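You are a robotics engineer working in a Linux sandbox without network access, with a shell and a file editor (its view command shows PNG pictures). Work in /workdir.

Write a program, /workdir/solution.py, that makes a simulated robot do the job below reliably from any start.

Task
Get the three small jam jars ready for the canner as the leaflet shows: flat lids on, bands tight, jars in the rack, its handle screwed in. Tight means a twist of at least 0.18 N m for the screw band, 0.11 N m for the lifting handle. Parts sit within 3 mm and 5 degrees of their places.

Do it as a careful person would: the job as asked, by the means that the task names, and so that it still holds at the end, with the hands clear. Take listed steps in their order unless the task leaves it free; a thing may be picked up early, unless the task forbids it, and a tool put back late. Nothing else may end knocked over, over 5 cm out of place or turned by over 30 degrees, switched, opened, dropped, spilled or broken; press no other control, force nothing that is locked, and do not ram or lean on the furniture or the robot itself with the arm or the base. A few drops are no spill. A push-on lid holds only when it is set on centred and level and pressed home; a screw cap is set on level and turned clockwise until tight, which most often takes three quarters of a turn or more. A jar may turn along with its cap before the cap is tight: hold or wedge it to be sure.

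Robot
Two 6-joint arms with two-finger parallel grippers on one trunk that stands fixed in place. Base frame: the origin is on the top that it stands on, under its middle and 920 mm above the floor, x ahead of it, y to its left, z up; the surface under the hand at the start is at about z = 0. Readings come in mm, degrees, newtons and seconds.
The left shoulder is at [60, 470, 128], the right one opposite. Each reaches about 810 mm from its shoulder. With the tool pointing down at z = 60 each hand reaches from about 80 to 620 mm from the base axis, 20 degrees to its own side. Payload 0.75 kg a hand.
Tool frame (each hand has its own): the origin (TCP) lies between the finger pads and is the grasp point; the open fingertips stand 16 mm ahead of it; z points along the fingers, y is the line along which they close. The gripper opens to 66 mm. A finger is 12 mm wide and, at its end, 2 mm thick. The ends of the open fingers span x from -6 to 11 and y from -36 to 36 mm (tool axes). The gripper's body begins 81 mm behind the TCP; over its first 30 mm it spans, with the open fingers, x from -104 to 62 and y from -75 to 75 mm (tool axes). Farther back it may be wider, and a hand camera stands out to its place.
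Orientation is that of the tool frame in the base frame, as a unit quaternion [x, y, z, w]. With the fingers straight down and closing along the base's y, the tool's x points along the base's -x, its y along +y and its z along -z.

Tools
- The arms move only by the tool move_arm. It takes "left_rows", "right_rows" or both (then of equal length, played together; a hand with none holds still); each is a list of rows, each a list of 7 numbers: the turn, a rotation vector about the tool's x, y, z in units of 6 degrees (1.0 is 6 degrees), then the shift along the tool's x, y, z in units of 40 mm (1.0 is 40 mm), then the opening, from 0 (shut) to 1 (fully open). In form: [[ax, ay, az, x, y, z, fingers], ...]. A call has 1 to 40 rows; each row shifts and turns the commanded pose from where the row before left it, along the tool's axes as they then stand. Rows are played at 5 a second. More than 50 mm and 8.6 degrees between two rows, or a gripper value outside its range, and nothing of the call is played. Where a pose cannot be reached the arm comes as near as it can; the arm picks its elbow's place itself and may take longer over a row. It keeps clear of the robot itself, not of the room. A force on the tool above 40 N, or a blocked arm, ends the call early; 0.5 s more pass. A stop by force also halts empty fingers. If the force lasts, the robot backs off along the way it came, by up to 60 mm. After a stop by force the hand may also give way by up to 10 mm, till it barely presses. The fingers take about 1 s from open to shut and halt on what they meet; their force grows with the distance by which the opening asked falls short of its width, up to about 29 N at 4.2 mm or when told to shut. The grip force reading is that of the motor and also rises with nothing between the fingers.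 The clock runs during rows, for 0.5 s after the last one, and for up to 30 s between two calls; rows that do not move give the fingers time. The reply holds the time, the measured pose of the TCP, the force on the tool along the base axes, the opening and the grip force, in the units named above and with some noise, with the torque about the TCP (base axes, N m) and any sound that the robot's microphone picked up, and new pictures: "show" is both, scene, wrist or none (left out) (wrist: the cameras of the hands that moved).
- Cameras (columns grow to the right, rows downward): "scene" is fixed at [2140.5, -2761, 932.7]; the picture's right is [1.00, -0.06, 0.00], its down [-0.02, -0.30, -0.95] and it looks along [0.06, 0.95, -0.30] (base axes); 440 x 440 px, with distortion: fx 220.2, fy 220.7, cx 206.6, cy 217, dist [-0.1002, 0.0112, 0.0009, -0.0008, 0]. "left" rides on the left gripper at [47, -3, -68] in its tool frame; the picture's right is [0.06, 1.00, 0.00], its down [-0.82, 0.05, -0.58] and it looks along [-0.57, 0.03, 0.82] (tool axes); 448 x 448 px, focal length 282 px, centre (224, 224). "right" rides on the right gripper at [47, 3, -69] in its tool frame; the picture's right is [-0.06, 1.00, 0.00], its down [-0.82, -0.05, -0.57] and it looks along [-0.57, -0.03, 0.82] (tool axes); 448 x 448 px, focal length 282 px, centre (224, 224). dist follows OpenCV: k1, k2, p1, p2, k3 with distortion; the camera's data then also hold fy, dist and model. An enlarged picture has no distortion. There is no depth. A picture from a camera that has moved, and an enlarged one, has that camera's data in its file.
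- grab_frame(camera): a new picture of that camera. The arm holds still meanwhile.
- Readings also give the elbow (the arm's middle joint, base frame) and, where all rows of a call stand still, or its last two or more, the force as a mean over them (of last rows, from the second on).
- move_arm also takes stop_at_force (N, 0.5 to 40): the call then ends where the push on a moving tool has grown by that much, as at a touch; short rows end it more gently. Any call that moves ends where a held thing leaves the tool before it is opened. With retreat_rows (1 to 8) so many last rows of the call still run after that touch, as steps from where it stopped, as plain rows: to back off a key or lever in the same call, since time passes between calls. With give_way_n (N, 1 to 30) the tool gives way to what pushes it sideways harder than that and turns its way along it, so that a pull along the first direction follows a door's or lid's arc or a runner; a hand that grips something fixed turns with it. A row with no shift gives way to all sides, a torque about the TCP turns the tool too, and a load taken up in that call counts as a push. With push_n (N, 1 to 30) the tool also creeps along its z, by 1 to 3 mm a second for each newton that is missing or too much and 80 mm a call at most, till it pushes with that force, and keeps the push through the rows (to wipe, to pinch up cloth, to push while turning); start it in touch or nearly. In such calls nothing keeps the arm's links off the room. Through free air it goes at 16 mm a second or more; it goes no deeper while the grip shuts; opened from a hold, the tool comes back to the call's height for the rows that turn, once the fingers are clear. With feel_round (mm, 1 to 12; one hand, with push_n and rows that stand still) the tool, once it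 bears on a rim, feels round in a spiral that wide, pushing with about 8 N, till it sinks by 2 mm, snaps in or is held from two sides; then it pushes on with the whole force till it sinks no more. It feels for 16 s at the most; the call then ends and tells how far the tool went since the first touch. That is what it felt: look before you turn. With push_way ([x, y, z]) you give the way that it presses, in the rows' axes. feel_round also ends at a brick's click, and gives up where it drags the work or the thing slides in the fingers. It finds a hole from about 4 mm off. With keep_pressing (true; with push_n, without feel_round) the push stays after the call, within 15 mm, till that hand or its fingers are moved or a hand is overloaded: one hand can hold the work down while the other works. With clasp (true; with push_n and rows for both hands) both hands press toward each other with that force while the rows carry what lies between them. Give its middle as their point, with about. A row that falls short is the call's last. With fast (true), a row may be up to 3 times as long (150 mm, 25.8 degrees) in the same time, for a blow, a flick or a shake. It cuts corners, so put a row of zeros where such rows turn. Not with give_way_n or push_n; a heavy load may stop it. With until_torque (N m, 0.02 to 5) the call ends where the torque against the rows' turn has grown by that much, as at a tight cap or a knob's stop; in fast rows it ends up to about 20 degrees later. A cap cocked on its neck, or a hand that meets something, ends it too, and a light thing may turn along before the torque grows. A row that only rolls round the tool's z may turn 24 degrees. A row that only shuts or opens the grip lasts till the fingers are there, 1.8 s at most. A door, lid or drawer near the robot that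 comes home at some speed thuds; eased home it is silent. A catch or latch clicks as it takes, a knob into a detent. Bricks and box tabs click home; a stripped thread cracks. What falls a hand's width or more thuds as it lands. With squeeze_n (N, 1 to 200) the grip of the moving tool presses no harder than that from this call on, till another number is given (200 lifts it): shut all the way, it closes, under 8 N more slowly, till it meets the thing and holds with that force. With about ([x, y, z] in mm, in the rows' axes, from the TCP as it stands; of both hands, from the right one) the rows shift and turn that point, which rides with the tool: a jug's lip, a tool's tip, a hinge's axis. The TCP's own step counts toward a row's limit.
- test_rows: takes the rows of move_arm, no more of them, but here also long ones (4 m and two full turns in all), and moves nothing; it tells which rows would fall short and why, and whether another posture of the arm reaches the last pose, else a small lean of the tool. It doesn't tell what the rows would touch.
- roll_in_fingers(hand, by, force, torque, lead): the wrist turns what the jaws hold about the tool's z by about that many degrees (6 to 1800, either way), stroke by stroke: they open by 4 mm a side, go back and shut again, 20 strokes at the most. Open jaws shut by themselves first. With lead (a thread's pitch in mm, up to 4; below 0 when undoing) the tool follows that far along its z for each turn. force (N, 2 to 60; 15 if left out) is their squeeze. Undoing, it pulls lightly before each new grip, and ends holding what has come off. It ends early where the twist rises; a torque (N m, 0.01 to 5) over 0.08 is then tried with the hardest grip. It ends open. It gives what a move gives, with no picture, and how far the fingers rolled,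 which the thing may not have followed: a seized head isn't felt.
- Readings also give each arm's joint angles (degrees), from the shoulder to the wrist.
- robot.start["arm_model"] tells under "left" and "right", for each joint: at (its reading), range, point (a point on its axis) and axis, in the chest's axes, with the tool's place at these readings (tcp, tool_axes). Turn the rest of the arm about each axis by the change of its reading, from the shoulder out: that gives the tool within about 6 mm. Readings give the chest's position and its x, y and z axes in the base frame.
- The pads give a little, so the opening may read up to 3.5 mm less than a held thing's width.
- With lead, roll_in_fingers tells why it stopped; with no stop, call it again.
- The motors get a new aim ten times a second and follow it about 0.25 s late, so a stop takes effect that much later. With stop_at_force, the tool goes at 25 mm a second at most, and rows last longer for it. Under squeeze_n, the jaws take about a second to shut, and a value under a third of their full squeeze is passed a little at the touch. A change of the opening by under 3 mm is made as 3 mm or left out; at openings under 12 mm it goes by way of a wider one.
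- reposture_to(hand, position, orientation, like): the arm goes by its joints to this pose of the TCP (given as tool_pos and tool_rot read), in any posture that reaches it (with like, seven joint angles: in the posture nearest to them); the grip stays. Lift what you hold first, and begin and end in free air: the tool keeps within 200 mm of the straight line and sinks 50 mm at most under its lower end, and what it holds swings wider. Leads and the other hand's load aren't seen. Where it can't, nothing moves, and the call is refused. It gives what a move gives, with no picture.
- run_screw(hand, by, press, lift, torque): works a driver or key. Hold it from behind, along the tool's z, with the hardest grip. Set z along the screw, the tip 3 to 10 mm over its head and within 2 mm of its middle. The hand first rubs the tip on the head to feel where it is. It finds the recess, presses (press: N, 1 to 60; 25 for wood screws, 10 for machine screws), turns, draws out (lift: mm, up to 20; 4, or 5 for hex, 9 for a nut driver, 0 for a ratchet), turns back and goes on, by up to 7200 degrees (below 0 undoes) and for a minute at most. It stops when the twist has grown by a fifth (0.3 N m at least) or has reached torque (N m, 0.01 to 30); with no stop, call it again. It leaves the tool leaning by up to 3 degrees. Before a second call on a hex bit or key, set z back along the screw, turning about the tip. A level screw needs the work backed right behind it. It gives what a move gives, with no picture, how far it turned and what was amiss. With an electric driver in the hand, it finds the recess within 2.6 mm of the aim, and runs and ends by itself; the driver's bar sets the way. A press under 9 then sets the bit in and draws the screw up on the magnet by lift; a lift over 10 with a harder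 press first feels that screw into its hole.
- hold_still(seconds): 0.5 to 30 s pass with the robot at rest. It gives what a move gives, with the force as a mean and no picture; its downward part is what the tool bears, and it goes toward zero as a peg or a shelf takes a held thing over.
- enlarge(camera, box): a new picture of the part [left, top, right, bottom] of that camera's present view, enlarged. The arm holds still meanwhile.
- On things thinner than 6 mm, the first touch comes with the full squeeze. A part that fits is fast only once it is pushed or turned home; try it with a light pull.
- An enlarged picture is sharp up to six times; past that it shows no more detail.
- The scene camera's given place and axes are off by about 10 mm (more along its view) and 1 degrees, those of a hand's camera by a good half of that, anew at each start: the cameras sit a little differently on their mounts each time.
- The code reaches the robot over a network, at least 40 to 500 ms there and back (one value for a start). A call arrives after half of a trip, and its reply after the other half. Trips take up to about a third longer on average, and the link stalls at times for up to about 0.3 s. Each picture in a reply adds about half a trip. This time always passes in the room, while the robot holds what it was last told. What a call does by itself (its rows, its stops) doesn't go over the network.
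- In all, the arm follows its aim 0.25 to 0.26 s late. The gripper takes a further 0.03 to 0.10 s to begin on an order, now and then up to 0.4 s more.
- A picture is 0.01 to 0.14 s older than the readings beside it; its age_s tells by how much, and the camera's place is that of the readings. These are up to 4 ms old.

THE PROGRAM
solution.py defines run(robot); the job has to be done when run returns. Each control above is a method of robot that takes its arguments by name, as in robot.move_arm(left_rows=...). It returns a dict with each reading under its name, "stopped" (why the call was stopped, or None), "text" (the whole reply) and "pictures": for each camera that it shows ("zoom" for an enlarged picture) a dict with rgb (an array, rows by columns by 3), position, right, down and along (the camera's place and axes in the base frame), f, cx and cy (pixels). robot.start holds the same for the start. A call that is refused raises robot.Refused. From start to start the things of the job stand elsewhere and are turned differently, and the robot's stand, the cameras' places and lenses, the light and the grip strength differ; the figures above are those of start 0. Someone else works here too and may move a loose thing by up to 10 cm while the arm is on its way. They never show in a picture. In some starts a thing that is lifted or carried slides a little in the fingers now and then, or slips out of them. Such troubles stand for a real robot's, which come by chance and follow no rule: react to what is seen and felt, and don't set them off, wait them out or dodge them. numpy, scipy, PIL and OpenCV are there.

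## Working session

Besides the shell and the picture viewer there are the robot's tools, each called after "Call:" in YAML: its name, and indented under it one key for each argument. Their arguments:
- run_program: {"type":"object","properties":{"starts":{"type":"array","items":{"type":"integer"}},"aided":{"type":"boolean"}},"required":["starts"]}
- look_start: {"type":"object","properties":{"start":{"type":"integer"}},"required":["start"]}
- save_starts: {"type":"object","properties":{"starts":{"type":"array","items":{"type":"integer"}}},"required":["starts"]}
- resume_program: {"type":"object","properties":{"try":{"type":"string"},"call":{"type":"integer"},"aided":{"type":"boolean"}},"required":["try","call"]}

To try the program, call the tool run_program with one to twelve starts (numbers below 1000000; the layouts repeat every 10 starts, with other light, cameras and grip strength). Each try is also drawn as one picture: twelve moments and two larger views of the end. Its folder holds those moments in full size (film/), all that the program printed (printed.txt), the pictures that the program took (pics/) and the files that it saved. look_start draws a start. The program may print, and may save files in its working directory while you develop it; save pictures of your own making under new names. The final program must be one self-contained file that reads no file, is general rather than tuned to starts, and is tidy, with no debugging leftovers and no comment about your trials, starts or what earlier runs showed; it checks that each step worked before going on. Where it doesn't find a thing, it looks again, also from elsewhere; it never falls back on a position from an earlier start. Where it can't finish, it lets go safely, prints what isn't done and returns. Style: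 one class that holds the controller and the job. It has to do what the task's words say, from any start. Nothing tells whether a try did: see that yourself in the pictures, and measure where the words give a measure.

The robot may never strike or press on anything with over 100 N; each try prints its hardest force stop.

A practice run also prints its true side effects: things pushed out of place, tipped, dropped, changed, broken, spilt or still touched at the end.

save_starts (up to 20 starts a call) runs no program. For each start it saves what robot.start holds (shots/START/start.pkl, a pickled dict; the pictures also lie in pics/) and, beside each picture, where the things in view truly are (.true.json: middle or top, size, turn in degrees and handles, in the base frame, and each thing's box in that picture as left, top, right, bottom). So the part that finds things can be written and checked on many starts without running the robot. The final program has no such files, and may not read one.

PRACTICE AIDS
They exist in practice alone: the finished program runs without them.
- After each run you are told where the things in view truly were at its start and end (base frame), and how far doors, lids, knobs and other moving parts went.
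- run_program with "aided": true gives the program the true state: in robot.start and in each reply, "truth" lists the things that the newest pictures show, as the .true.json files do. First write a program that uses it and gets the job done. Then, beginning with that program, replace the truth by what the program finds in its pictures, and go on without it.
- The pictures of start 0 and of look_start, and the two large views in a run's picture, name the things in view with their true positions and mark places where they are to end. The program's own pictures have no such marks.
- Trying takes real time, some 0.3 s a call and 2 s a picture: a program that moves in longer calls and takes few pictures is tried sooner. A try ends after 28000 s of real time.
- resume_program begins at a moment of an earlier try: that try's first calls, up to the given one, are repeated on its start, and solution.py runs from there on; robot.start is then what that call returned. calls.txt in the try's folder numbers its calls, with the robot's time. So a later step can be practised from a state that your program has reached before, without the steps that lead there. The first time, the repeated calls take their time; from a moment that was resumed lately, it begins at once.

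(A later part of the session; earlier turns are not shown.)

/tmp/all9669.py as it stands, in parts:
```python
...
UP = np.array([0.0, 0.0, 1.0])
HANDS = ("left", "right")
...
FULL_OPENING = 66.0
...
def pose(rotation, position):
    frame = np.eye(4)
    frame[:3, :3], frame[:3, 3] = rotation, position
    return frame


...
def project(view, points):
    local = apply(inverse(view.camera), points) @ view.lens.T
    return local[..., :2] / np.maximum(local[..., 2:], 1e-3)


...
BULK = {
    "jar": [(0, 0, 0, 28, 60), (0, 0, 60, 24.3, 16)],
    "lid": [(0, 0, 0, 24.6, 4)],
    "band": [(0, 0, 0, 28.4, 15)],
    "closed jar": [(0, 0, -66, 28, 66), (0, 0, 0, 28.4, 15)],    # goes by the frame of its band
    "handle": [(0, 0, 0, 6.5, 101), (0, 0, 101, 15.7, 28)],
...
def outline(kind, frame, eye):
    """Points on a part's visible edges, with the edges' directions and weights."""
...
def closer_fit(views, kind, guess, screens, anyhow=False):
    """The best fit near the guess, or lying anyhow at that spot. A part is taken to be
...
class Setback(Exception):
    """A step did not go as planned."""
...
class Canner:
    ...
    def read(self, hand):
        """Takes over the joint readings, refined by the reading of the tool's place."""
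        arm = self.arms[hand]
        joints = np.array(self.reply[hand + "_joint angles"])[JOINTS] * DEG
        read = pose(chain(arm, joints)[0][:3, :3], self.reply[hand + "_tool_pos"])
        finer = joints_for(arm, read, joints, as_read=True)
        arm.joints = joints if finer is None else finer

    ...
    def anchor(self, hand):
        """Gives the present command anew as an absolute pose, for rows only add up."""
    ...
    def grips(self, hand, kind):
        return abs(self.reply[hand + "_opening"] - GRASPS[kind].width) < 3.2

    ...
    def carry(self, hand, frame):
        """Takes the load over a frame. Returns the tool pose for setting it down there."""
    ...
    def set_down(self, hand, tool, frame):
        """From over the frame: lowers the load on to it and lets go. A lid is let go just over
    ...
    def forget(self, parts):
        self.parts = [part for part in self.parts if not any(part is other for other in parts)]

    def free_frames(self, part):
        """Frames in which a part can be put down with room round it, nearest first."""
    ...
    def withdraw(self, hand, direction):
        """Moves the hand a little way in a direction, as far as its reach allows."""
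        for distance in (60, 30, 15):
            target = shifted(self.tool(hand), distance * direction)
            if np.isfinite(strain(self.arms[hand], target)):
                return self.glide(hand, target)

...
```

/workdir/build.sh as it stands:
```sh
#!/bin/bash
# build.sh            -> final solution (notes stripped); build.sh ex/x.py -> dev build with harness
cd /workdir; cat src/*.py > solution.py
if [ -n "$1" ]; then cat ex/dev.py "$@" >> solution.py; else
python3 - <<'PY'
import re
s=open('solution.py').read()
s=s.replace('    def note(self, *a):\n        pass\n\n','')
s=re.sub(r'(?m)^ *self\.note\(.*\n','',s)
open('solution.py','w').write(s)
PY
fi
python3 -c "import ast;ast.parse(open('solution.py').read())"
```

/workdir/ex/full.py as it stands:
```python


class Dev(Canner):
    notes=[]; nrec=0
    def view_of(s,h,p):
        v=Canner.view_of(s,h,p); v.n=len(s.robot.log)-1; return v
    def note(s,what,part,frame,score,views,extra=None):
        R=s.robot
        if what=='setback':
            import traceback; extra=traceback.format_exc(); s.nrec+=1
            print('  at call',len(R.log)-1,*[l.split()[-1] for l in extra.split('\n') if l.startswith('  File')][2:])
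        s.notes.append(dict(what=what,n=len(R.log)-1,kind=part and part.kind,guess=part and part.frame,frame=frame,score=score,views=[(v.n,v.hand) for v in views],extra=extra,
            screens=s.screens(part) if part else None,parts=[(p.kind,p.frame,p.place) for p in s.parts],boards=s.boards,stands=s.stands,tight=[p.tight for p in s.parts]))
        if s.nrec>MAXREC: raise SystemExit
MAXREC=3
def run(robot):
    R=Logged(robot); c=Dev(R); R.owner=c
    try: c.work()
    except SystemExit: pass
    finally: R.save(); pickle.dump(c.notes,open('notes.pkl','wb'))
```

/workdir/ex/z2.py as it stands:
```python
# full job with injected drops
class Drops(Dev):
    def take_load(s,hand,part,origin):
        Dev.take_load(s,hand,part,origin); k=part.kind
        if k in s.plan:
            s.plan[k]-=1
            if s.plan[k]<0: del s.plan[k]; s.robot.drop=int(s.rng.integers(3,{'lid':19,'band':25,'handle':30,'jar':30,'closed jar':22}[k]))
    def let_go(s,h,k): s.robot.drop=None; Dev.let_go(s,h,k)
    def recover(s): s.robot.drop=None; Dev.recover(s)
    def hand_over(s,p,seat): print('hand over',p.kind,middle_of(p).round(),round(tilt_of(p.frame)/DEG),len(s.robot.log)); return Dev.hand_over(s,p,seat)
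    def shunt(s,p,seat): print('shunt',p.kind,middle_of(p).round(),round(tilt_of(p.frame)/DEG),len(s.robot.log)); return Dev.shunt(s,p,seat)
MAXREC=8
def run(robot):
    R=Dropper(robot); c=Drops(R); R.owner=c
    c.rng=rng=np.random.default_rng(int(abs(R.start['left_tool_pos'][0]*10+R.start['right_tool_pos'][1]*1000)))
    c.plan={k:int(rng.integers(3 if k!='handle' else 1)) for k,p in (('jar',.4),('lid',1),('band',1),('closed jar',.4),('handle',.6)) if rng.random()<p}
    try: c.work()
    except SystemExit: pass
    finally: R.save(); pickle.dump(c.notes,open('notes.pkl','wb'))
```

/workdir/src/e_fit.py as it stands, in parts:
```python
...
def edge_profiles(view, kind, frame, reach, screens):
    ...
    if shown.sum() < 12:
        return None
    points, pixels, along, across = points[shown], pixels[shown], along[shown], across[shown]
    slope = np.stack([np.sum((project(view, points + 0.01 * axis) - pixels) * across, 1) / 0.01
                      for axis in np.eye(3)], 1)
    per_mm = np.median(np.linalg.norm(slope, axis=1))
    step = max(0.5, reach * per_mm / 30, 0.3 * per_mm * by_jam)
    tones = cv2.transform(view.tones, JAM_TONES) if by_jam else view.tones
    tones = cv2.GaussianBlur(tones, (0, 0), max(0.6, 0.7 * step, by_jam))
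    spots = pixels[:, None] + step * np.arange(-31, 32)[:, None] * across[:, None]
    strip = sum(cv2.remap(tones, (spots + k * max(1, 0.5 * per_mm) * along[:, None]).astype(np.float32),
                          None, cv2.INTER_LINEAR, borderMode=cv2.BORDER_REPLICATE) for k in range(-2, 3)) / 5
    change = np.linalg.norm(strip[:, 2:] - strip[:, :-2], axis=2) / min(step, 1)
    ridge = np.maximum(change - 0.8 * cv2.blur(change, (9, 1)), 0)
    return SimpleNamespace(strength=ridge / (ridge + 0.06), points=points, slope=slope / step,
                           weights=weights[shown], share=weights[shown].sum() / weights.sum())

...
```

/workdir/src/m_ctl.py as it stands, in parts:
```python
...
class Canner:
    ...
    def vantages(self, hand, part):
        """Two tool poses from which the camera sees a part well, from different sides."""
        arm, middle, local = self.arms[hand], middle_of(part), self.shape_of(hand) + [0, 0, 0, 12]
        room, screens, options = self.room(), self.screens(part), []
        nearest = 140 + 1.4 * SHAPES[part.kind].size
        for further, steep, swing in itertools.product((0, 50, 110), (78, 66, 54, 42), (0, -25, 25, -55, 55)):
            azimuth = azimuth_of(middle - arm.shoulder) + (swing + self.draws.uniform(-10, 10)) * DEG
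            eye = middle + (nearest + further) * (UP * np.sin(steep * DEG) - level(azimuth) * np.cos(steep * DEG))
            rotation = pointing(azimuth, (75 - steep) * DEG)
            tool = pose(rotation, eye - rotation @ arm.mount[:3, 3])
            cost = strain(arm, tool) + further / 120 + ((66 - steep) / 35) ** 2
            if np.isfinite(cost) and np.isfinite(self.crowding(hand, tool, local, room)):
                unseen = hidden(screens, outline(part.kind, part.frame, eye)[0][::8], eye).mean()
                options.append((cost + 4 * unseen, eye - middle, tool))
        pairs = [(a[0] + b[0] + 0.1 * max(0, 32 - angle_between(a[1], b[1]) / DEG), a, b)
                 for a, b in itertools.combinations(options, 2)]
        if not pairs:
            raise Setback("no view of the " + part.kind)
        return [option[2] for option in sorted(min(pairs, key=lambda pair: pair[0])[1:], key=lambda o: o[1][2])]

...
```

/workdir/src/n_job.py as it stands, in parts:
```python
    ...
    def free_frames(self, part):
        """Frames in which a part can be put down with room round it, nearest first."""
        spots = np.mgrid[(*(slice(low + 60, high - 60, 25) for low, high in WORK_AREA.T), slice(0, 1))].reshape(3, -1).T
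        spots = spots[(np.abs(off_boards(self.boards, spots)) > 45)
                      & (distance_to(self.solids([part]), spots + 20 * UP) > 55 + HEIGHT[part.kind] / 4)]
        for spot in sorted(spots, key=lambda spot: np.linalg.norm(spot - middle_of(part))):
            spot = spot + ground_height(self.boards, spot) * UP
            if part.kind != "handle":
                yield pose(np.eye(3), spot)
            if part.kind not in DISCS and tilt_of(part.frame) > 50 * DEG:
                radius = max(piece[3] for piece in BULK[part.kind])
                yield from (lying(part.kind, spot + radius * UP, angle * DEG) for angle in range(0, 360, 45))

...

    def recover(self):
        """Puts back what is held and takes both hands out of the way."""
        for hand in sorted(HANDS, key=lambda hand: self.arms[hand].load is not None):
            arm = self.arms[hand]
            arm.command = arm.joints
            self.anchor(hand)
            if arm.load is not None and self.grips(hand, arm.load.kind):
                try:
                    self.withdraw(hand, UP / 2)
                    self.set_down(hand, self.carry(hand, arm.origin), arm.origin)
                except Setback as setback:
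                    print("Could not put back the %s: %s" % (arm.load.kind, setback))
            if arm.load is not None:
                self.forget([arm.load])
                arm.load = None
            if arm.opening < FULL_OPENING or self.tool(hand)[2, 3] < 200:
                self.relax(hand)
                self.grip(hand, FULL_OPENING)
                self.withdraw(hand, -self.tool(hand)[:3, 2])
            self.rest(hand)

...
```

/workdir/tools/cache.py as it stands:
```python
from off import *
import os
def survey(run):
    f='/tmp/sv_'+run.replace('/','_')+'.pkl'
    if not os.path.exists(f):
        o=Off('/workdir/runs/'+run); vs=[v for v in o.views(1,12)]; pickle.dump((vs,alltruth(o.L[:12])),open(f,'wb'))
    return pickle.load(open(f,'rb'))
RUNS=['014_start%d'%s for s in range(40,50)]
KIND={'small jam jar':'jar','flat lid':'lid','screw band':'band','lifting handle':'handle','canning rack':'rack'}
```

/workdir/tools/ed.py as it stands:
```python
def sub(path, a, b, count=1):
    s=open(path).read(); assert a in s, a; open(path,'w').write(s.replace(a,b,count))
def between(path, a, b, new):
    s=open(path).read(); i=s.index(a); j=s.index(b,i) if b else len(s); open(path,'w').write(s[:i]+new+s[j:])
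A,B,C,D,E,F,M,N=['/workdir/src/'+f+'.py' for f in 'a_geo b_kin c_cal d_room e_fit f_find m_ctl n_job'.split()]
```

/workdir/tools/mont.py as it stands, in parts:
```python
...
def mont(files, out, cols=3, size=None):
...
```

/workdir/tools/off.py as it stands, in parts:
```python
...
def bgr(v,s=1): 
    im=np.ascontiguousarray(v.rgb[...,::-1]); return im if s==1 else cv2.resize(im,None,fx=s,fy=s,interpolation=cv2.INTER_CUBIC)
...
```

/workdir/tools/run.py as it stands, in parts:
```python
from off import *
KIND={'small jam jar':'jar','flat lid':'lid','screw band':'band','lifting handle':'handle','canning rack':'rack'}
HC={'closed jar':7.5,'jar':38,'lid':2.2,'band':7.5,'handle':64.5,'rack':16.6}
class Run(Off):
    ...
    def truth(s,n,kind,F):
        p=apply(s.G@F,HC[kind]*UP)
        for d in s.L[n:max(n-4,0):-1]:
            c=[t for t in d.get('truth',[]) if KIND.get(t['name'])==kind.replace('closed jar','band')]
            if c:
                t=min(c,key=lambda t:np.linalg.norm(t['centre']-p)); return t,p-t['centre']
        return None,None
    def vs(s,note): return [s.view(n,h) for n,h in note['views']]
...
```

```bash
cd /workdir/tools && time OMP_NUM_THREADS=1 python3 st.py 014_start40 014_start43 014_start44 014_start46 014_start47 014_start49 027_start80 023_start58 027_start89 027_start86 026_start76 025_start66 2>&1 | tail -20
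```

```text
cv2.error: OpenCV(4.12.0) :-1: error: (-5:Bad argument) in function 'GaussianBlur'
> Overload resolution failed:
>  - Argument 'sigmaX' must be double, not bool
>  - Argument 'sigmaX' must be double, not bool

"""

The above exception was the direct cause of the following exception:

Traceback (most recent call last):
  File "/workdir/tools/st.py", line 32, in <module>
    for o in Pool(2).imap(job,sys.argv[1:],1): print(o,flush=True)
             ~~~~~~~~~~~~^^^^^^^^^^^^^^^^^^^^
cv2.error: OpenCV(4.12.0) :-1: error: (-5:Bad argument) in function 'GaussianBlur'
> Overload resolution failed:
>  - Argument 'sigmaX' must be double, not bool
>  - Argument 'sigmaX' must be double, not bool

real	0m13.257s
user	0m24.016s
sys	0m1.584s
```

```bash
cd /workdir/tools && sed -i 's/max(0.6, 0.7 \* step, by_jam))/max(1.0 if by_jam else 0.6, 0.7 * step))/' ../src/e_fit.py && time PYTHONPATH=.:$PYTHONPATH OMP_NUM_THREADS=1 python3 /tmp/jd3.py new 2>&1 | grep -v Warn | tail; time OMP_NUM_THREADS=1 python3 st.py 014_start40 014_start43 014_start44 014_start46 014_start47 014_start49 027_start80 023_start58 027_start89 027_start86 026_start76 025_start66 2>&1 | tail -20
```

```text
lying 50
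   new [0.4  0.45 0.51 0.53 0.58 0.59] [0.91 1.27 1.61 4.13]
[('58', 71, [0.48, 4.13]), ('58', 74, [0.4, 1.64])]
lying confirm 28
   new [0.46 0.5  0.54 0.58 0.65 0.67] [0.97 1.44 1.89 4.2 ]
up 36
   new [0.55 0.56 0.63 0.66 0.75 0.8 ] [0.65 0.89 1.41 1.91]
neg 18
   new [0.17 0.17 0.21 0.23 0.26 0.26] 
40 40s: EXTRA jar [ -53. -418.   30.] t92 0.52 min 0.56
43 52s: min 0.55
44 50s: min 0.57
46 40s: min 0.51
47 44s: min 0.56
49 55s: min 0.52
80 45s: EXTRA lid [183. -61.  78.] t171 0.50 min 0.52
58 47s: min 0.52
89 51s: min 0.56
86 47s: MISS lid [83. 11. 10.] t162 doubtful[(0, 0.48)] EXTRA lid [175.  -4.  85.] t0 0.75 EXTRA lid [175. -85.  85.] t1 0.73 min 0.56
76 37s: MISS band [-14. 196.  13.] t11 doubtful[(0, 0.46)] MISS lid [174. -88.  84.] t0 doubtful[] MISS jar [173. -88.  46.] t0 doubtful[] EXTRA lid [102. -44.  84.] t1 0.60 EXTRA band [174. -87.  80.] t0 0.59 EXTRA lid [175.  -4.  85.] t0 0.58 min 0.54
66 43s: min 0.56
real	0m40.330s
user	1m9.511s
sys	0m6.099s

real	4m44.395s
user	8m59.904s
sys	0m7.489s
```

```bash
cd /workdir/tools && cat > /tmp/jd7.py <<'E'
from run import *
ims=[]
for run,i in (('027_start80',70),('027_start80',73),('023_start58',71),('023_start58',74)):
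    r=Run(run); n=r.N[i]; vs=r.vs(n)
    F,s=closer_fit(vs,'jar',n['guess'],n['screens'],True); t,d=r.truth(n['n'],'jar',F); print(run,i,s,d,F[:3,2])
    for v in vs:
        im=bgr(v); [cv2.circle(im,tuple(p.round().astype(int)),1,(0,255,0),-1) for p in project(v,outline('lying jar',F,v.camera[:3,3])[0])[::2]]; ims.append(im)
mont(ims,'../v/a.png',4,400)
E
PYTHONPATH=.:$PYTHONPATH OMP_NUM_THREADS=1 python3 /tmp/jd7.py
```

```text
027_start80 70 0.21411284077457654 [-200.03 -146.81  -17.04] [-1.    0.06 -0.  ]
027_start80 73 0.2191777583158463 [-197.95 -148.14  -22.38] [-1.    0.07  0.  ]
023_start58 71 0.47545789008213013 [-0.22 -1.85 -3.68] [ 0.98  0.21 -0.  ]
023_start58 74 0.39869248498719256 [-0.07 -0.94 -1.34] [0.98 0.22 0.01]
```

View /workdir/v/a.png

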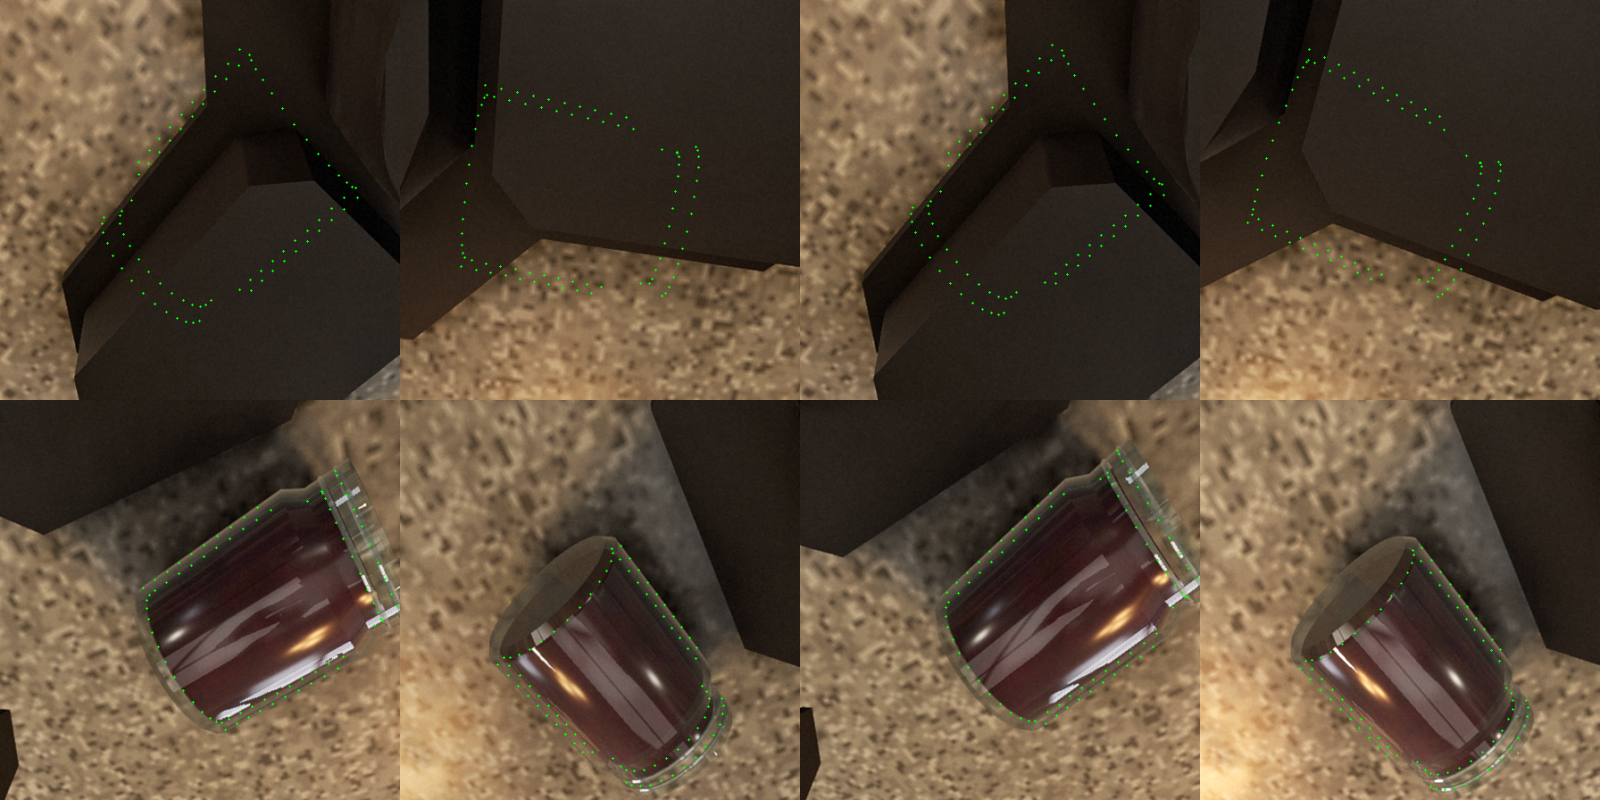

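```bash
cd /workdir/tools && cat > /tmp/e9.py <<'E'
from ed import *
sub(N,'''            if part.kind != "handle":
                yield pose(np.eye(3), spot)''','''            if part.kind != "handle":
                yield pose(np.eye(3), spot - BULK[part.kind][0][2] * UP)''')
between(N,'''    def recover(self):''','''            if arm.opening < FULL_OPENING''','''    def put_back(self, hand):
        """Puts the load down where it came from, or else at a free spot."""
        arm, part = self.arms[hand], self.arms[hand].load
        for frame in [arm.origin, *itertools.islice(self.free_frames(part), 0, 45, 9)]:
            if arm.load is not None and self.grips(hand, part.kind):
                try:
                    self.withdraw(hand, UP / 2)
                    self.set_down(hand, self.carry(hand, frame), frame)
                except (Setback, self.robot.Refused) as setback:
                    print("Could not put down the %s: %s" % (part.kind, setback))
        if arm.load is not None:
            arm.load = None
            self.forget([part])

    def recover(self):
        """Puts back what is held and takes both hands out of the way."""
        for hand in sorted(HANDS, key=lambda hand: self.arms[hand].load is not None):
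            arm = self.arms[hand]
            arm.command = arm.joints
            self.anchor(hand)
            if arm.load is not None:
                self.put_back(hand)
''')
sub(M,'''        if not pairs:
            raise Setback("no view of the " + part.kind)
        return [option[2] for option in sorted(min(pairs, key=lambda pair: pair[0])[1:], key=lambda o: o[1][2])]''','''        best = min(pairs, key=lambda pair: pair[0], default=[])[1:]
        return [tool for _, sight, tool in sorted(best, key=lambda option: option[1][2])]''')
E
PYTHONPATH=.:$PYTHONPATH python3 /tmp/e9.py; grep -H -A3 "drop closed" ../runs/02[567]_*/printed.txt | cut -c9-170; cat > /tmp/cj.py <<'E'
from run import *
for p in sorted(glob.glob('/workdir/runs/02[567]_*')):
    t=open(p+'/printed.txt').read()
    if 'drop closed' not in t: continue
    n0=int(t.split('drop closed jar ')[1].split()[0]); r=Run(os.path.basename(p))
    T=[]
    for d in r.L[n0+1:n0+22]:
        for t in d.get('truth',[]):
            if t['name']=='small jam jar': T=[u for u in T if np.linalg.norm(np.subtract(t['centre'],u['centre']))>12]+[t]
    print(p[-11:],[(np.round(t['centre']).tolist(),t['tilt']) for t in T])
E
PYTHONPATH=.:$PYTHONPATH python3 /tmp/cj.py
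```

```text
026_start73/printed.txt:drop closed jar 704 [239.7, -107.1, 234.3]
026_start73/printed.txt-Setback: injected: the held thing left the tool
026_start73/printed.txt-  at call 704 screw_band tighten_aloft glide drive play
026_start73/printed.txt-drop handle 991 [272.8, -1.6, 220.8]

026_start75/printed.txt:drop closed jar 620 [306.9, -73.7, 172.5]
026_start75/printed.txt-Setback: injected: the held thing left the tool
026_start75/printed.txt-  at call 620 screw_band tighten_aloft lift glide drive play
026_start75/printed.txt-drop band 791 [318.1, -298.9, 91.0]

026_start77/printed.txt:drop closed jar 698 [177.1, -79.3, 182.0]
026_start77/printed.txt-Setback: injected: the held thing left the tool
026_start77/printed.txt-  at call 698 screw_band tighten_aloft lift glide drive play
026_start77/printed.txt-drop handle 1144 [154.7, -39.4, 149.1]

026_start79/printed.txt:drop closed jar 535 [263.7, 17.7, 185.0]
026_start79/printed.txt-Setback: injected: the held thing left the tool
026_start79/printed.txt-  at call 535 screw_band tighten_aloft lift glide drive play
026_start79/printed.txt-drop band 855 [275.1, -342.7, 66.1]
026_start73 [([309.0, -72.0, 46.0], 0), ([239.0, -29.0, 46.0], 0), ([234.0, -109.0, 46.0], 0)]
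026_start75 [([304.0, -70.0, 46.0], 0), ([233.0, -28.0, 46.0], 0), ([231.0, -112.0, 46.0], 0)]
026_start77 [([173.0, 11.0, 46.0], 0), ([174.0, -73.0, 46.0], 0), ([102.0, -31.0, 46.0], 0)]
026_start79 [([259.0, 14.0, 46.0], 0), ([254.0, -70.0, 46.0], 0), ([328.0, -30.0, 46.0], 0)]
```

```bash
cd /workdir && cat tools/dry.sh; (time OMP_NUM_THREADS=1 tools/dry.sh 46 49) 2>&1 | tail -12 | cut -c1-300; ./build.sh ex/full.py ex/z2.py && wc solution.py
```

```text
#!/bin/bash
cd /workdir/tools; for k in "$@"; do echo $k; done | OMP_NUM_THREADS=1 OPENBLAS_NUM_THREADS=1 xargs -P2 -I{} sh -c 'python3 fake.py {} > /tmp/f{}.txt 2>&1'
for k in "$@"; do grep -E "==|Setback|Error|rows|route|shunt" /tmp/f$k.txt | sed 's/ q \[.*//' | tr -s ' ' | tr '\n' ';'; echo; done
== 46; shunted True [ 240. -443. 27.] [ 0. 1. -0.] 5;rows 4124 calls 273 pics 107 cpu 66;
== 49; shunted True [ 52. 195. 27.] [1. 0. 0.] 3;rows 4086 calls 274 pics 107 cpu 57;

real	1m6.313s
user	1m59.374s
sys	0m0.246s
  2028  12706 105095 solution.py
```

Call:
run_program:
  starts: [90,91,92,93,94,95,96,97,98,99,106,109]
  aided: true

```text
start 90: the program ran to its end; ended at 3003 s after 1226 calls; force stops 0; side effects: none; picture: runs/028_start90/film.png
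truly, at the start (base frame, mm): canning rack middle [157.0, -18.0, 17.0], turned 93.0 degrees; screw band middle [197.0, 326.0, 13.0], turned 17.0 degrees; jam board middle [187.0, -243.0, 20.0], turned 97.0 degrees; band board middle [166.0, 200.0, 12.0], turned 96.0 degrees
truly, at the end (base frame, mm): canning rack middle [157.0, -19.0, 17.0], turned 92.0 degrees; small jam jar middle [109.0, -21.0, 46.0], turned 65.0 degrees; flat lid middle [180.0, 23.0, 84.0], turned -112.0 degrees; small jam jar middle [180.0, 23.0, 46.0], turned -162.0 degrees; flat lid middle [183.0, -59.0, 84.0], turned 36.0 degrees; small jam jar middle [183.0, -59.0, 46.0], turned -26.0 degrees; flat lid middle [110.0, -22.0, 84.0], turned -110.0 degrees; screw band middle [183.0, -59.0, 81.0], turned 103.0 degrees; screw band middle [180.0, 23.0, 81.0], turned 65.0 degrees; screw band middle [109.0, -21.0, 81.0], turned 87.0 degrees; lifting handle middle [157.0, -19.0, 89.0], turned 92.0 degrees; jam board middle [187.0, -243.0, 20.0], turned 97.0 degrees; band board middle [166.0, 200.0, 12.0], turned 96.0 degrees
drop jar 87 [106.2, -22.4, 84.5]
Setback: injected: the held thing left the tool
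  at call 87 mount transfer put set_down glide drive play
drop lid 224 [139.1, 51.8, 121.1]
Setback: injected: the held thing left the tool
  at call 224 mount transfer carry travel drive play
drop band 452 [109.3, 239.2, 74.8]
Setback: injected: the held thing left the tool
  at call 452 mount transfer carry travel drive play
drop closed jar 729 [102.6, -28.6, 178.4]
Setback: injected: the held thing left the tool
  at call 729 screw_band tighten_aloft lift glide drive play

start 91: the program ran to its end; ended at 2531 s after 1150 calls; force stops 0; side effects: none; picture: runs/028_start91/film.png
truly, at the start (base frame, mm): canning rack middle [260.0, -73.0, 17.0], turned -99.0 degrees; flat lid middle [256.0, -235.0, 26.0], turned -90.0 degrees; flat lid middle [341.0, -235.0, 26.0], turned -90.0 degrees; screw band middle [263.0, -420.0, 8.0], turned 165.0 degrees; screw band middle [348.0, -311.0, 18.0], turned 59.0 degrees; band board middle [256.0, -285.0, 12.0], turned -90.0 degrees; canning rack leaflet middle [575.0, -245.0, 133.0], turned -86.0 degrees
truly, at the end (base frame, mm): canning rack middle [260.0, -74.0, 17.0], turned -100.0 degrees; small jam jar middle [243.0, -27.0, 46.0], turned -28.0 degrees; flat lid middle [230.0, -109.0, 84.0], turned 87.0 degrees; small jam jar middle [308.0, -82.0, 46.0], turned -141.0 degrees; small jam jar middle [230.0, -109.0, 46.0], turned 75.0 degrees; flat lid middle [308.0, -81.0, 84.0], turned 101.0 degrees; screw band middle [308.0, -82.0, 81.0], turned -16.0 degrees; screw band middle [230.0, -109.0, 81.0], turned -43.0 degrees; screw band middle [243.0, -27.0, 81.0], turned 140.0 degrees; lifting handle middle [260.0, -74.0, 89.0], turned -109.0 degrees; band board middle [256.0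, -285.0, 12.0], turned -90.0 degrees; canning rack leaflet middle [575.0, -245.0, 133.0], turned -86.0 degrees; jam board middle [236.0, 150.0, 20.0], turned -90.0 degrees
drop lid 207 [241.4, -23.8, 120.7]
Setback: injected: the held thing left the tool
  at call 207 mount transfer carry travel drive play
drop band 684 [227.1, -103.8, 127.9]
Setback: injected: the held thing left the tool
  at call 684 mount transfer carry travel drive play
hand over band [175. -47.  13.] 163 753

start 92: the program ran to its end; ended at 2672 s after 1157 calls; force stops 0; side effects: none; picture: runs/028_start92/film.png
truly, at the start (base frame, mm): canning rack middle [144.0, -30.0, 17.0], turned 90.0 degrees; screw band middle [207.0, 302.0, 8.0], turned 92.0 degrees; jam board middle [161.0, -232.0, 20.0], turned 91.0 degrees; band board middle [110.0, 191.0, 12.0], turned 80.0 degrees
truly, at the end (base frame, mm): canning rack middle [144.0, -31.0, 17.0], turned 89.0 degrees; small jam jar middle [97.0, -32.0, 46.0], turned 127.0 degrees; small jam jar middle [168.0, -72.0, 46.0], turned 141.0 degrees; flat lid middle [97.0, -31.0, 84.0], turned 82.0 degrees; small jam jar middle [169.0, 9.0, 46.0], turned -57.0 degrees; screw band middle [97.0, -32.0, 81.0], turned -1.0 degrees; screw band middle [169.0, 9.0, 81.0], turned -51.0 degrees; screw band middle [168.0, -72.0, 81.0], turned 176.0 degrees; lifting handle middle [144.0, -31.0, 89.0], turned 75.0 degrees; jam board middle [161.0, -232.0, 20.0], turned 91.0 degrees; band board middle [110.0, 191.0, 12.0], turned 80.0 degrees
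drop lid 288 [72.2, 132.8, 102.9]
Setback: injected: the held thing left the tool
  at call 288 mount transfer carry travel drive play
drop band 693 [156.7, 29.0, 128.4]
Setback: injected: the held thing left the tool
  at call 693 mount transfer carry travel drive play
drop handle 933 [147.9, -42.8, 156.8]
Setback: injected: the held thing left the tool
  at call 933 mount transfer put set_down glide drive play

start 93: the program ran to its end; ended at 3225 s after 1407 calls; force stops 0; side effects: none; picture: runs/028_start93/film.png
truly, at the start (base frame, mm): canning rack middle [261.0, -69.0, 17.0], turned -93.0 degrees; flat lid middle [197.0, -278.0, 26.0], turned -88.0 degrees; flat lid middle [282.0, -275.0, 26.0], turned -88.0 degrees; flat lid middle [367.0, -273.0, 26.0], turned -88.0 degrees; screw band middle [418.0, -451.0, 8.0], turned 11.0 degrees; screw band middle [184.0, -355.0, 18.0], turned -96.0 degrees; screw band middle [405.0, -113.0, 8.0], turned 150.0 degrees; band board middle [284.0, -325.0, 12.0], turned -88.0 degrees; canning rack leaflet middle [578.0, -264.0, 133.0], turned -88.0 degrees
truly, at the end (base frame, mm): canning rack middle [261.0, -69.0, 17.0], turned -93.0 degrees; small jam jar middle [309.0, -72.0, 46.0], turned -85.0 degrees; flat lid middle [309.0, -73.0, 84.0], turned 111.0 degrees; small jam jar middle [240.0, -25.0, 46.0], turned -6.0 degrees; flat lid middle [239.0, -26.0, 84.0], turned 125.0 degrees; small jam jar middle [235.0, -109.0, 46.0], turned 123.0 degrees; flat lid middle [235.0, -109.0, 84.0], turned 114.0 degrees; screw band middle [235.0, -109.0, 81.0], turned 10.0 degrees; screw band middle [309.0, -72.0, 81.0], turned -76.0 degrees; screw band middle [240.0, -25.0, 81.0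], turned 168.0 degrees; lifting handle middle [261.0, -69.0, 89.0], turned -96.0 degrees; band board middle [284.0, -325.0, 12.0], turned -88.0 degrees; canning rack leaflet middle [578.0, -264.0, 133.0], turned -88.0 degrees
drop jar 151 [249.9, 225.4, 116.0]
Setback: injected: the held thing left the tool
  at call 151 mount transfer carry travel drive play
drop lid 292 [261.0, -174.1, 108.4]
Setback: injected: the held thing left the tool
  at call 292 mount transfer carry travel drive play
drop band 621 [394.8, -53.8, 84.3]
Setback: injected: the held thing left the tool
  at call 621 mount transfer carry travel drive play
drop handle 1135 [273.1, 86.8, 203.9]
Setback: injected: the held thing left the tool
  at call 1135 mount transfer pick lift glide drive play

start 94: the program ran to its end; ended at 2813 s after 1256 calls; force stops 0; side effects: none; picture: runs/028_start94/film.png
truly, at the start (base frame, mm): canning rack middle [271.0, -66.0, 17.0], turned -90.0 degrees; flat lid middle [160.0, -272.0, 26.0], turned -76.0 degrees; flat lid middle [242.0, -252.0, 26.0], turned -76.0 degrees; flat lid middle [325.0, -232.0, 26.0], turned -76.0 degrees; screw band middle [222.0, -343.0, 18.0], turned 18.0 degrees; screw band middle [194.0, -454.0, 8.0], turned -114.0 degrees; screw band middle [316.0, -382.0, 18.0], turned 68.0 degrees; band board middle [254.0, -301.0, 12.0], turned -76.0 degrees; jam board middle [208.0, 151.0, 20.0], turned -99.0 degrees; canning rack leaflet middle [572.0, -278.0, 133.0], turned -85.0 degrees
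truly, at the end (base frame, mm): canning rack middle [270.0, -65.0, 17.0], turned -90.0 degrees; small jam jar middle [319.0, -66.0, 46.0], turned 109.0 degrees; flat lid middle [245.0, -106.0, 84.0], turned -36.0 degrees; small jam jar middle [247.0, -24.0, 46.0], turned 71.0 degrees; flat lid middle [319.0, -65.0, 84.0], turned 152.0 degrees; small jam jar middle [246.0, -106.0, 46.0], turned 149.0 degrees; screw band middle [246.0, -106.0, 81.0], turned 13.0 degrees; screw band middle [319.0, -66.0, 81.0], turned -174.0 degrees; lifting handle middle [270.0, -65.0, 89.0], turned -109.0 degrees; band board middle [254.0, -301.0, 12.0], turned -76.0 degrees; canning rack leaflet middle [572.0, -278.0, 133.0], turned -85.0 degrees; jam board middle [208.0, 151.0, 20.0], turned -99.0 degrees
drop lid 276 [212.9, -156.7, 115.5]
Setback: injected: the held thing left the tool
  at call 276 mount transfer carry travel drive play
hand over lid [ 177. -173.    2.] 180 382
drop closed jar 688 [312.0, -61.5, 194.4]
Setback: injected: the held thing left the tool
  at call 688 screw_band tighten_aloft lift glide drive play
drop band 863 [209.8, -328.1, 90.6]
Setback: injected: the held thing left the tool
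  at call 863 mount transfer carry travel drive play

start 95: the program ran to its end; ended at 2978 s after 1312 calls; force stops 0; side effects: none; picture: runs/028_start95/film.png
truly, at the start (base frame, mm): canning rack middle [256.0, -70.0, 17.0], turned -90.0 degrees; small jam jar middle [119.0, -48.0, 38.0], turned 53.0 degrees; small jam jar middle [82.0, 133.0, 44.0], turned 40.0 degrees; flat lid middle [341.0, -235.0, 26.0], turned -90.0 degrees; screw band middle [360.0, -416.0, 8.0], turned 7.0 degrees; band board middle [256.0, -285.0, 12.0], turned -90.0 degrees; canning rack leaflet middle [574.0, -265.0, 133.0], turned -93.0 degrees
truly, at the end (base frame, mm): canning rack middle [256.0, -70.0, 17.0], turned -90.0 degrees; flat lid middle [232.0, -113.0, 84.0], turned -87.0 degrees; small jam jar middle [232.0, -29.0, 46.0], turned -12.0 degrees; flat lid middle [233.0, -29.0, 84.0], turned 36.0 degrees; small jam jar middle [231.0, -113.0, 46.0], turned -1.0 degrees; screw band middle [232.0, -29.0, 81.0], turned 50.0 degrees; screw band middle [245.0, 31.0, 17.0], turned -90.0 degrees; lifting handle middle [234.0, 88.0, 75.0], turned -93.0 degrees; jam board middle [202.0, 150.0, 20.0], turned -93.0 degrees; band board middle [256.0, -285.0, 12.0], turned -90.0 degrees; canning rack leaflet middle [574.0, -265.0, 133.0], turned -93.0 degrees
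drop lid 184 [234.1, -34.6, 125.0]
Setback: injected: the held thing left the tool
  at call 184 mount transfer carry travel drive play
Setback: stopped in row 5 (right hand): the held thing left the tool; the commanded pose is now the measured one
  at call 312 mount transfer pick lift glide drive play
drop band 539 [245.0, -45.4, 129.2]
Setback: injected: the held thing left the tool
  at call 539 mount transfer carry travel drive play
Setback: the rack is not where it was
  at call 575 look_over locate
Setback: no band is to be seen
  at call 1016 mount
hand over band [252.  30.  14.] 178 1095
Setback: the band cannot be taken to its place
  at call 1094 mount
hand over band [252.  30.  14.] 178 1165
Setback: the band cannot be taken to its place
  at call 1164 mount
hand over band [252.  30.  14.] 177 1243
Setback: the band cannot be taken to its place
  at call 1242 mount
hand over band [252.  30.  14.] 177 1313
Setback: the band cannot be taken to its place
  at call 1312 mount

start 96: the program ran to its end; ended at 3134 s after 1357 calls; force stops 0; side effects: none; picture: runs/028_start96/film.png
truly, at the start (base frame, mm): canning rack middle [151.0, -44.0, 17.0], turned 90.0 degrees; small jam jar middle [205.0, -414.0, 28.0], turned 173.0 degrees; flat lid middle [216.0, 120.0, 26.0], turned 91.0 degrees; small jam jar middle [290.0, -15.0, 38.0], turned -79.0 degrees; flat lid middle [131.0, 119.0, 26.0], turned 91.0 degrees; small jam jar middle [125.0, -286.0, 48.0], turned 90.0 degrees; flat lid middle [46.0, 118.0, 26.0], turned 91.0 degrees; screw band middle [255.0, 252.0, 14.0], turned 91.0 degrees; screw band middle [57.0, 293.0, 8.0], turned 105.0 degrees; screw band middle [-14.0, 196.0, 13.0], turned -42.0 degrees; lifting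 handle middle [126.0, -186.0, 75.0], turned 90.0 degrees; band board middle [130.0, 169.0, 12.0], turned 91.0 degrees; jam board middle [160.0, -247.0, 20.0], turned 90.0 degrees
truly, at the end (base frame, mm): canning rack middle [150.0, -44.0, 17.0], turned 89.0 degrees; small jam jar middle [176.0, -2.0, 46.0], turned 91.0 degrees; flat lid middle [102.0, -42.0, 84.0], turned 54.0 degrees; small jam jar middle [101.0, -42.0, 46.0], turned -144.0 degrees; flat lid middle [175.0, -85.0, 84.0], turned -97.0 degrees; small jam jar middle [175.0, -85.0, 46.0], turned -27.0 degrees; flat lid middle [176.0, -3.0, 84.0], turned 178.0 degrees; screw band middle [101.0, -42.0, 81.0], turned -124.0 degrees; screw band middle [176.0, -2.0, 81.0], turned 128.0 degrees; screw band middle [175.0, -85.0, 81.0], turned 83.0 degrees; lifting handle middle [150.0, -44.0, 89.0], turned 92.0 degrees; jam board middle [160.0, -247.0, 20.0], turned 90.0 degrees; band board middle [130.0, 170.0, 12.0], turned 91.0 degrees
shunt jar [ 203. -427.   28.] 88 22
Setback: the jar is not where it was
  at call 26 mount shunt shunt pick take_hold confirm
drop jar 114 [279.3, -405.2, 77.0]
Setback: injected: the held thing left the tool
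  at call 114 mount transfer carry travel drive play
drop lid 436 [178.1, -0.5, 122.0]
Setback: injected: the held thing left the tool
  at call 436 mount transfer carry travel drive play
drop band 570 [93.8, 105.5, 128.3]
Setback: injected: the held thing left the tool
  at call 570 mount transfer carry travel drive play
drop handle 1086 [145.4, -56.0, 223.9]
Setback: injected: the held thing left the tool
  at call 1086 mount transfer carry travel drive play

start 97: the program ran to its end; ended at 4081 s after 1430 calls; force stops 0; side effects: none; picture: runs/028_start97/film.png
truly, at the start (base frame, mm): canning rack middle [150.0, -32.0, 17.0], turned 90.0 degrees; flat lid middle [260.0, 198.0, 26.0], turned 108.0 degrees; small jam jar middle [272.0, -366.0, 43.0], turned -97.0 degrees; screw band middle [262.0, 282.0, 18.0], turned 121.0 degrees; jam board middle [189.0, -237.0, 20.0], turned 89.0 degrees; band board middle [164.0, 219.0, 12.0], turned 108.0 degrees
truly, at the end (base frame, mm): canning rack middle [149.0, -32.0, 17.0], turned 90.0 degrees; small jam jar middle [174.0, 11.0, 46.0], turned 102.0 degrees; flat lid middle [174.0, 11.0, 84.0], turned 79.0 degrees; small jam jar middle [175.0, -85.0, 51.0], turned 77.0 degrees; flat lid middle [103.0, -32.0, 84.0], turned -53.0 degrees; small jam jar middle [102.0, -32.0, 46.0], turned 11.0 degrees; screw band middle [262.0, 282.0, 18.0], turned 121.0 degrees; screw band middle [181.0, -116.0, 67.0], turned 169.0 degrees; band board middle [164.0, 219.0, 12.0], turned 108.0 degrees; jam board middle [189.0, -237.0, 20.0], turned 89.0 degrees; canning rack leaflet middle [-168.0, 150.0, 133.0], turned 88.0 degrees
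drop jar 83 [112.8, -237.7, 95.9]
Setback: injected: the held thing left the tool
  at call 83 mount transfer carry travel drive play
drop lid 345 [102.1, -34.2, 120.2]
Setback: injected: the held thing left the tool
  at call 345 mount transfer carry travel drive play
Setback: the rack is not where it was
  at call 381 look_over locate
Setback: stopped in row 15 (right hand): the held thing left the tool; the commanded pose is now the measured one
  at call 667 screw_band tighten_aloft <genexpr> stroke play
Setback: no jar is to be seen
  at call 856 mount
Setback: no jar is to be seen
  at call 1004 mount
Setback: no jar is to be seen
  at call 1154 mount
Setback: no jar is to be seen
  at call 1284 mount
Setback: no jar is to be seen
  at call 1430 mount

start 98: the program ran to its end; ended at 3395 s after 1451 calls; force stops 0; side effects: none; picture: runs/028_start98/film.png
truly, at the start (base frame, mm): screw band middle [382.0, -421.0, 8.0], turned 113.0 degrees; canning rack leaflet middle [555.0, -242.0, 133.0], turned -84.0 degrees; band board middle [256.0, -285.0, 12.0], turned -90.0 degrees; jam board middle [241.0, 140.0, 20.0], turned -88.0 degrees
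truly, at the end (base frame, mm): canning rack middle [237.0, -77.0, 17.0], turned -89.0 degrees; small jam jar middle [212.0, -35.0, 46.0], turned -132.0 degrees; small jam jar middle [214.0, -118.0, 46.0], turned -53.0 degrees; flat lid middle [212.0, -35.0, 84.0], turned 135.0 degrees; small jam jar middle [285.0, -76.0, 46.0], turned 34.0 degrees; flat lid middle [213.0, -119.0, 84.0], turned 115.0 degrees; screw band middle [214.0, -118.0, 81.0], turned -5.0 degrees; screw band middle [212.0, -35.0, 81.0], turned 53.0 degrees; lifting handle middle [237.0, -77.0, 89.0], turned -101.0 degrees; band board middle [256.0, -285.0, 12.0], turned -90.0 degrees; canning rack leaflet middle [555.0, -242.0, 133.0], turned -84.0 degrees; jam board middle [241.0, 140.0, 20.0], turned -88.0 degrees
drop jar 42 [213.6, -125.0, 103.0]
Setback: injected: the held thing left the tool
  at call 42 mount transfer carry travel drive play
Setback: stopped in row 7 (left hand): the held thing left the tool; the commanded pose is now the measured one
  at call 128 mount transfer pick lift glide drive play
drop lid 402 [232.6, -185.7, 112.3]
Setback: injected: the held thing left the tool
  at call 402 mount transfer carry travel drive play
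Setback: the band is not where it was
  at call 747 mount transfer pick take_hold confirm
drop band 954 [217.6, -120.8, 131.2]
Setback: injected: the held thing left the tool
  at call 954 mount transfer carry travel drive play
hand over band [ 244. -186.   15.] 168 1039
drop handle 1233 [232.6, -75.0, 179.8]
Setback: injected: the held thing left the tool
  at call 1233 mount transfer put set_down glide drive play

start 99: the program ran to its end; ended at 3423 s after 1331 calls; force stops 0; side effects: none; picture: runs/028_start99/film.png
truly, at the start (base frame, mm): canning rack middle [280.0, -28.0, 17.0], turned -91.0 degrees; flat lid middle [254.0, -207.0, 26.0], turned -96.0 degrees; small jam jar middle [257.0, 231.0, 48.0], turned -100.0 degrees; flat lid middle [339.0, -215.0, 26.0], turned -96.0 degrees; screw band middle [265.0, -391.0, 8.0], turned -159.0 degrees; screw band middle [397.0, -316.0, 8.0], turned -19.0 degrees; band board middle [250.0, -257.0, 12.0], turned -96.0 degrees; canning rack leaflet middle [580.0, -227.0, 133.0], turned -92.0 degrees; jam board middle [216.0, 198.0, 20.0], turned -100.0 degrees
truly, at the end (base frame, mm): canning rack middle [280.0, -29.0, 17.0], turned -91.0 degrees; small jam jar middle [256.0, 14.0, 46.0], turned 166.0 degrees; flat lid middle [254.0, -68.0, 84.0], turned 78.0 degrees; small jam jar middle [255.0, -69.0, 46.0], turned -12.0 degrees; flat lid middle [256.0, 14.0, 84.0], turned -151.0 degrees; small jam jar middle [327.0, -29.0, 46.0], turned 55.0 degrees; flat lid middle [328.0, -29.0, 84.0], turned 90.0 degrees; screw band middle [327.0, -29.0, 81.0], turned -27.0 degrees; screw band middle [255.0, -69.0, 81.0], turned -71.0 degrees; screw band middle [256.0, 14.0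, 81.0], turned 12.0 degrees; lifting handle middle [280.0, -29.0, 89.0], turned -95.0 degrees; band board middle [250.0, -257.0, 12.0], turned -96.0 degrees; jam board middle [216.0, 198.0, 20.0], turned -100.0 degrees; canning rack leaflet middle [580.0, -227.0, 133.0], turned -92.0 degrees
drop jar 41 [139.9, 37.7, 104.1]
Setback: injected: the held thing left the tool
  at call 41 mount transfer carry travel drive play
drop lid 289 [260.8, 5.0, 122.2]
Setback: injected: the held thing left the tool
  at call 289 mount transfer carry travel drive play
drop band 646 [200.0, -311.9, 70.0]
Setback: injected: the held thing left the tool
  at call 646 mount transfer carry travel drive play
drop handle 1027 [242.3, 137.8, 193.0]
Setback: injected: the held thing left the tool
  at call 1027 mount transfer pick lift glide drive play

start 106: the program ran to its end; ended at 2853 s after 1299 calls; force stops 0; side effects: none; picture: runs/028_start106/film.png
truly, at the start (base frame, mm): canning rack middle [151.0, -44.0, 17.0], turned 90.0 degrees; small jam jar middle [205.0, -414.0, 28.0], turned 173.0 degrees; small jam jar middle [290.0, -15.0, 38.0], turned -79.0 degrees; small jam jar middle [125.0, -286.0, 48.0], turned 90.0 degrees; screw band middle [255.0, 252.0, 14.0], turned 91.0 degrees; jam board middle [160.0, -247.0, 20.0], turned 90.0 degrees; band board middle [130.0, 169.0, 12.0], turned 91.0 degrees
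truly, at the end (base frame, mm): canning rack middle [151.0, -44.0, 17.0], turned 89.0 degrees; small jam jar middle [175.0, -2.0, 46.0], turned -134.0 degrees; flat lid middle [102.0, -44.0, 84.0], turned -66.0 degrees; small jam jar middle [102.0, -45.0, 46.0], turned 79.0 degrees; flat lid middle [176.0, -85.0, 84.0], turned -98.0 degrees; small jam jar middle [175.0, -86.0, 46.0], turned -23.0 degrees; flat lid middle [175.0, -2.0, 84.0], turned -99.0 degrees; screw band middle [102.0, -45.0, 81.0], turned 120.0 degrees; screw band middle [175.0, -2.0, 81.0], turned 95.0 degrees; screw band middle [175.0, -86.0, 81.0], turned -167.0 degrees; lifting handle middle [151.0, -44.0, 89.0], turned 89.0 degrees; jam board middle [160.0, -247.0, 20.0], turned 90.0 degrees; band board middle [130.0, 169.0, 12.0], turned 91.0 degrees
shunt jar [ 203. -426.   27.] 90 32
drop lid 311 [92.9, 107.1, 87.1]
Setback: injected: the held thing left the tool
  at call 311 mount transfer carry travel drive play
Setback: stopped in row 5 (left hand): the held thing left the tool; the commanded pose is now the measured one
  at call 651 screw_band tighten_aloft glide drive play
drop closed jar 731 [106.1, -40.3, 180.3]
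Setback: injected: the held thing left the tool
  at call 731 screw_band tighten_aloft lift glide drive play
drop band 898 [154.5, 87.9, 120.5]
Setback: injected: the held thing left the tool
  at call 898 mount transfer carry travel drive play

start 109: the program ran to its end; ended at 3390 s after 1497 calls; force stops 0; side effects: none; picture: runs/028_start109/film.png
truly, at the start (base frame, mm): canning rack middle [280.0, -28.0, 17.0], turned -91.0 degrees; flat lid middle [254.0, -207.0, 26.0], turned -96.0 degrees; flat lid middle [339.0, -215.0, 26.0], turned -96.0 degrees; screw band middle [265.0, -391.0, 8.0], turned -159.0 degrees; screw band middle [397.0, -316.0, 8.0], turned -19.0 degrees; band board middle [250.0, -257.0, 12.0], turned -96.0 degrees; canning rack leaflet middle [580.0, -227.0, 133.0], turned -92.0 degrees
truly, at the end (base frame, mm): canning rack middle [280.0, -28.0, 17.0], turned -91.0 degrees; small jam jar middle [257.0, 12.0, 46.0], turned -162.0 degrees; flat lid middle [256.0, -69.0, 84.0], turned 77.0 degrees; small jam jar middle [328.0, -30.0, 46.0], turned 161.0 degrees; flat lid middle [257.0, 12.0, 84.0], turned 120.0 degrees; small jam jar middle [256.0, -70.0, 46.0], turned 43.0 degrees; flat lid middle [329.0, -30.0, 84.0], turned 101.0 degrees; screw band middle [328.0, -30.0, 81.0], turned -124.0 degrees; screw band middle [256.0, -70.0, 81.0], turned -60.0 degrees; screw band middle [257.0, 12.0, 81.0], turned 174.0 degrees; lifting handle middle [281.0, 67.0, 23.0], turned -148.0 degrees; jam board middle [215.0, 199.0, 20.0], turned -100.0 degrees; band board middle [250.0, -257.0, 12.0], turned -96.0 degrees; canning rack leaflet middle [580.0, -227.0, 133.0], turned -92.0 degrees
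drop jar 45 [45.3, 193.1, 74.9]
Setback: injected: the held thing left the tool
  at call 45 mount transfer pick lift glide drive play
shunt jar [ -9. 147.  27.] 89 128
drop lid 408 [256.1, -73.0, 105.5]
Setback: injected: the held thing left the tool
  at call 408 mount transfer put set_down glide drive play
drop band 498 [378.9, -223.0, 78.5]
Setback: injected: the held thing left the tool
  at call 498 mount transfer carry travel drive play
drop closed jar 653 [261.7, 18.0, 208.7]
Setback: injected: the held thing left the tool
  at call 653 screw_band tighten_aloft <genexpr> stroke play
drop handle 1080 [244.2, 135.9, 202.2]
Setback: injected: the held thing left the tool
  at call 1080 mount transfer pick lift glide drive play
Setback: the handle does not go down into its place
  at call 1235 mount transfer put set_down
Could not put down the handle: the hand is held off its place
shunt handle [310.  24.  23.] 90 1350
Setback: the handle cannot be taken to its place
  at call 1349 mount
shunt handle [310.  24.  23.] 90 1424
Setback: the handle cannot be taken to its place
  at call 1423 mount
shunt handle [310.  24.  23.] 90 1498
Setback: the handle cannot be taken to its place
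  at call 1497 mount
```

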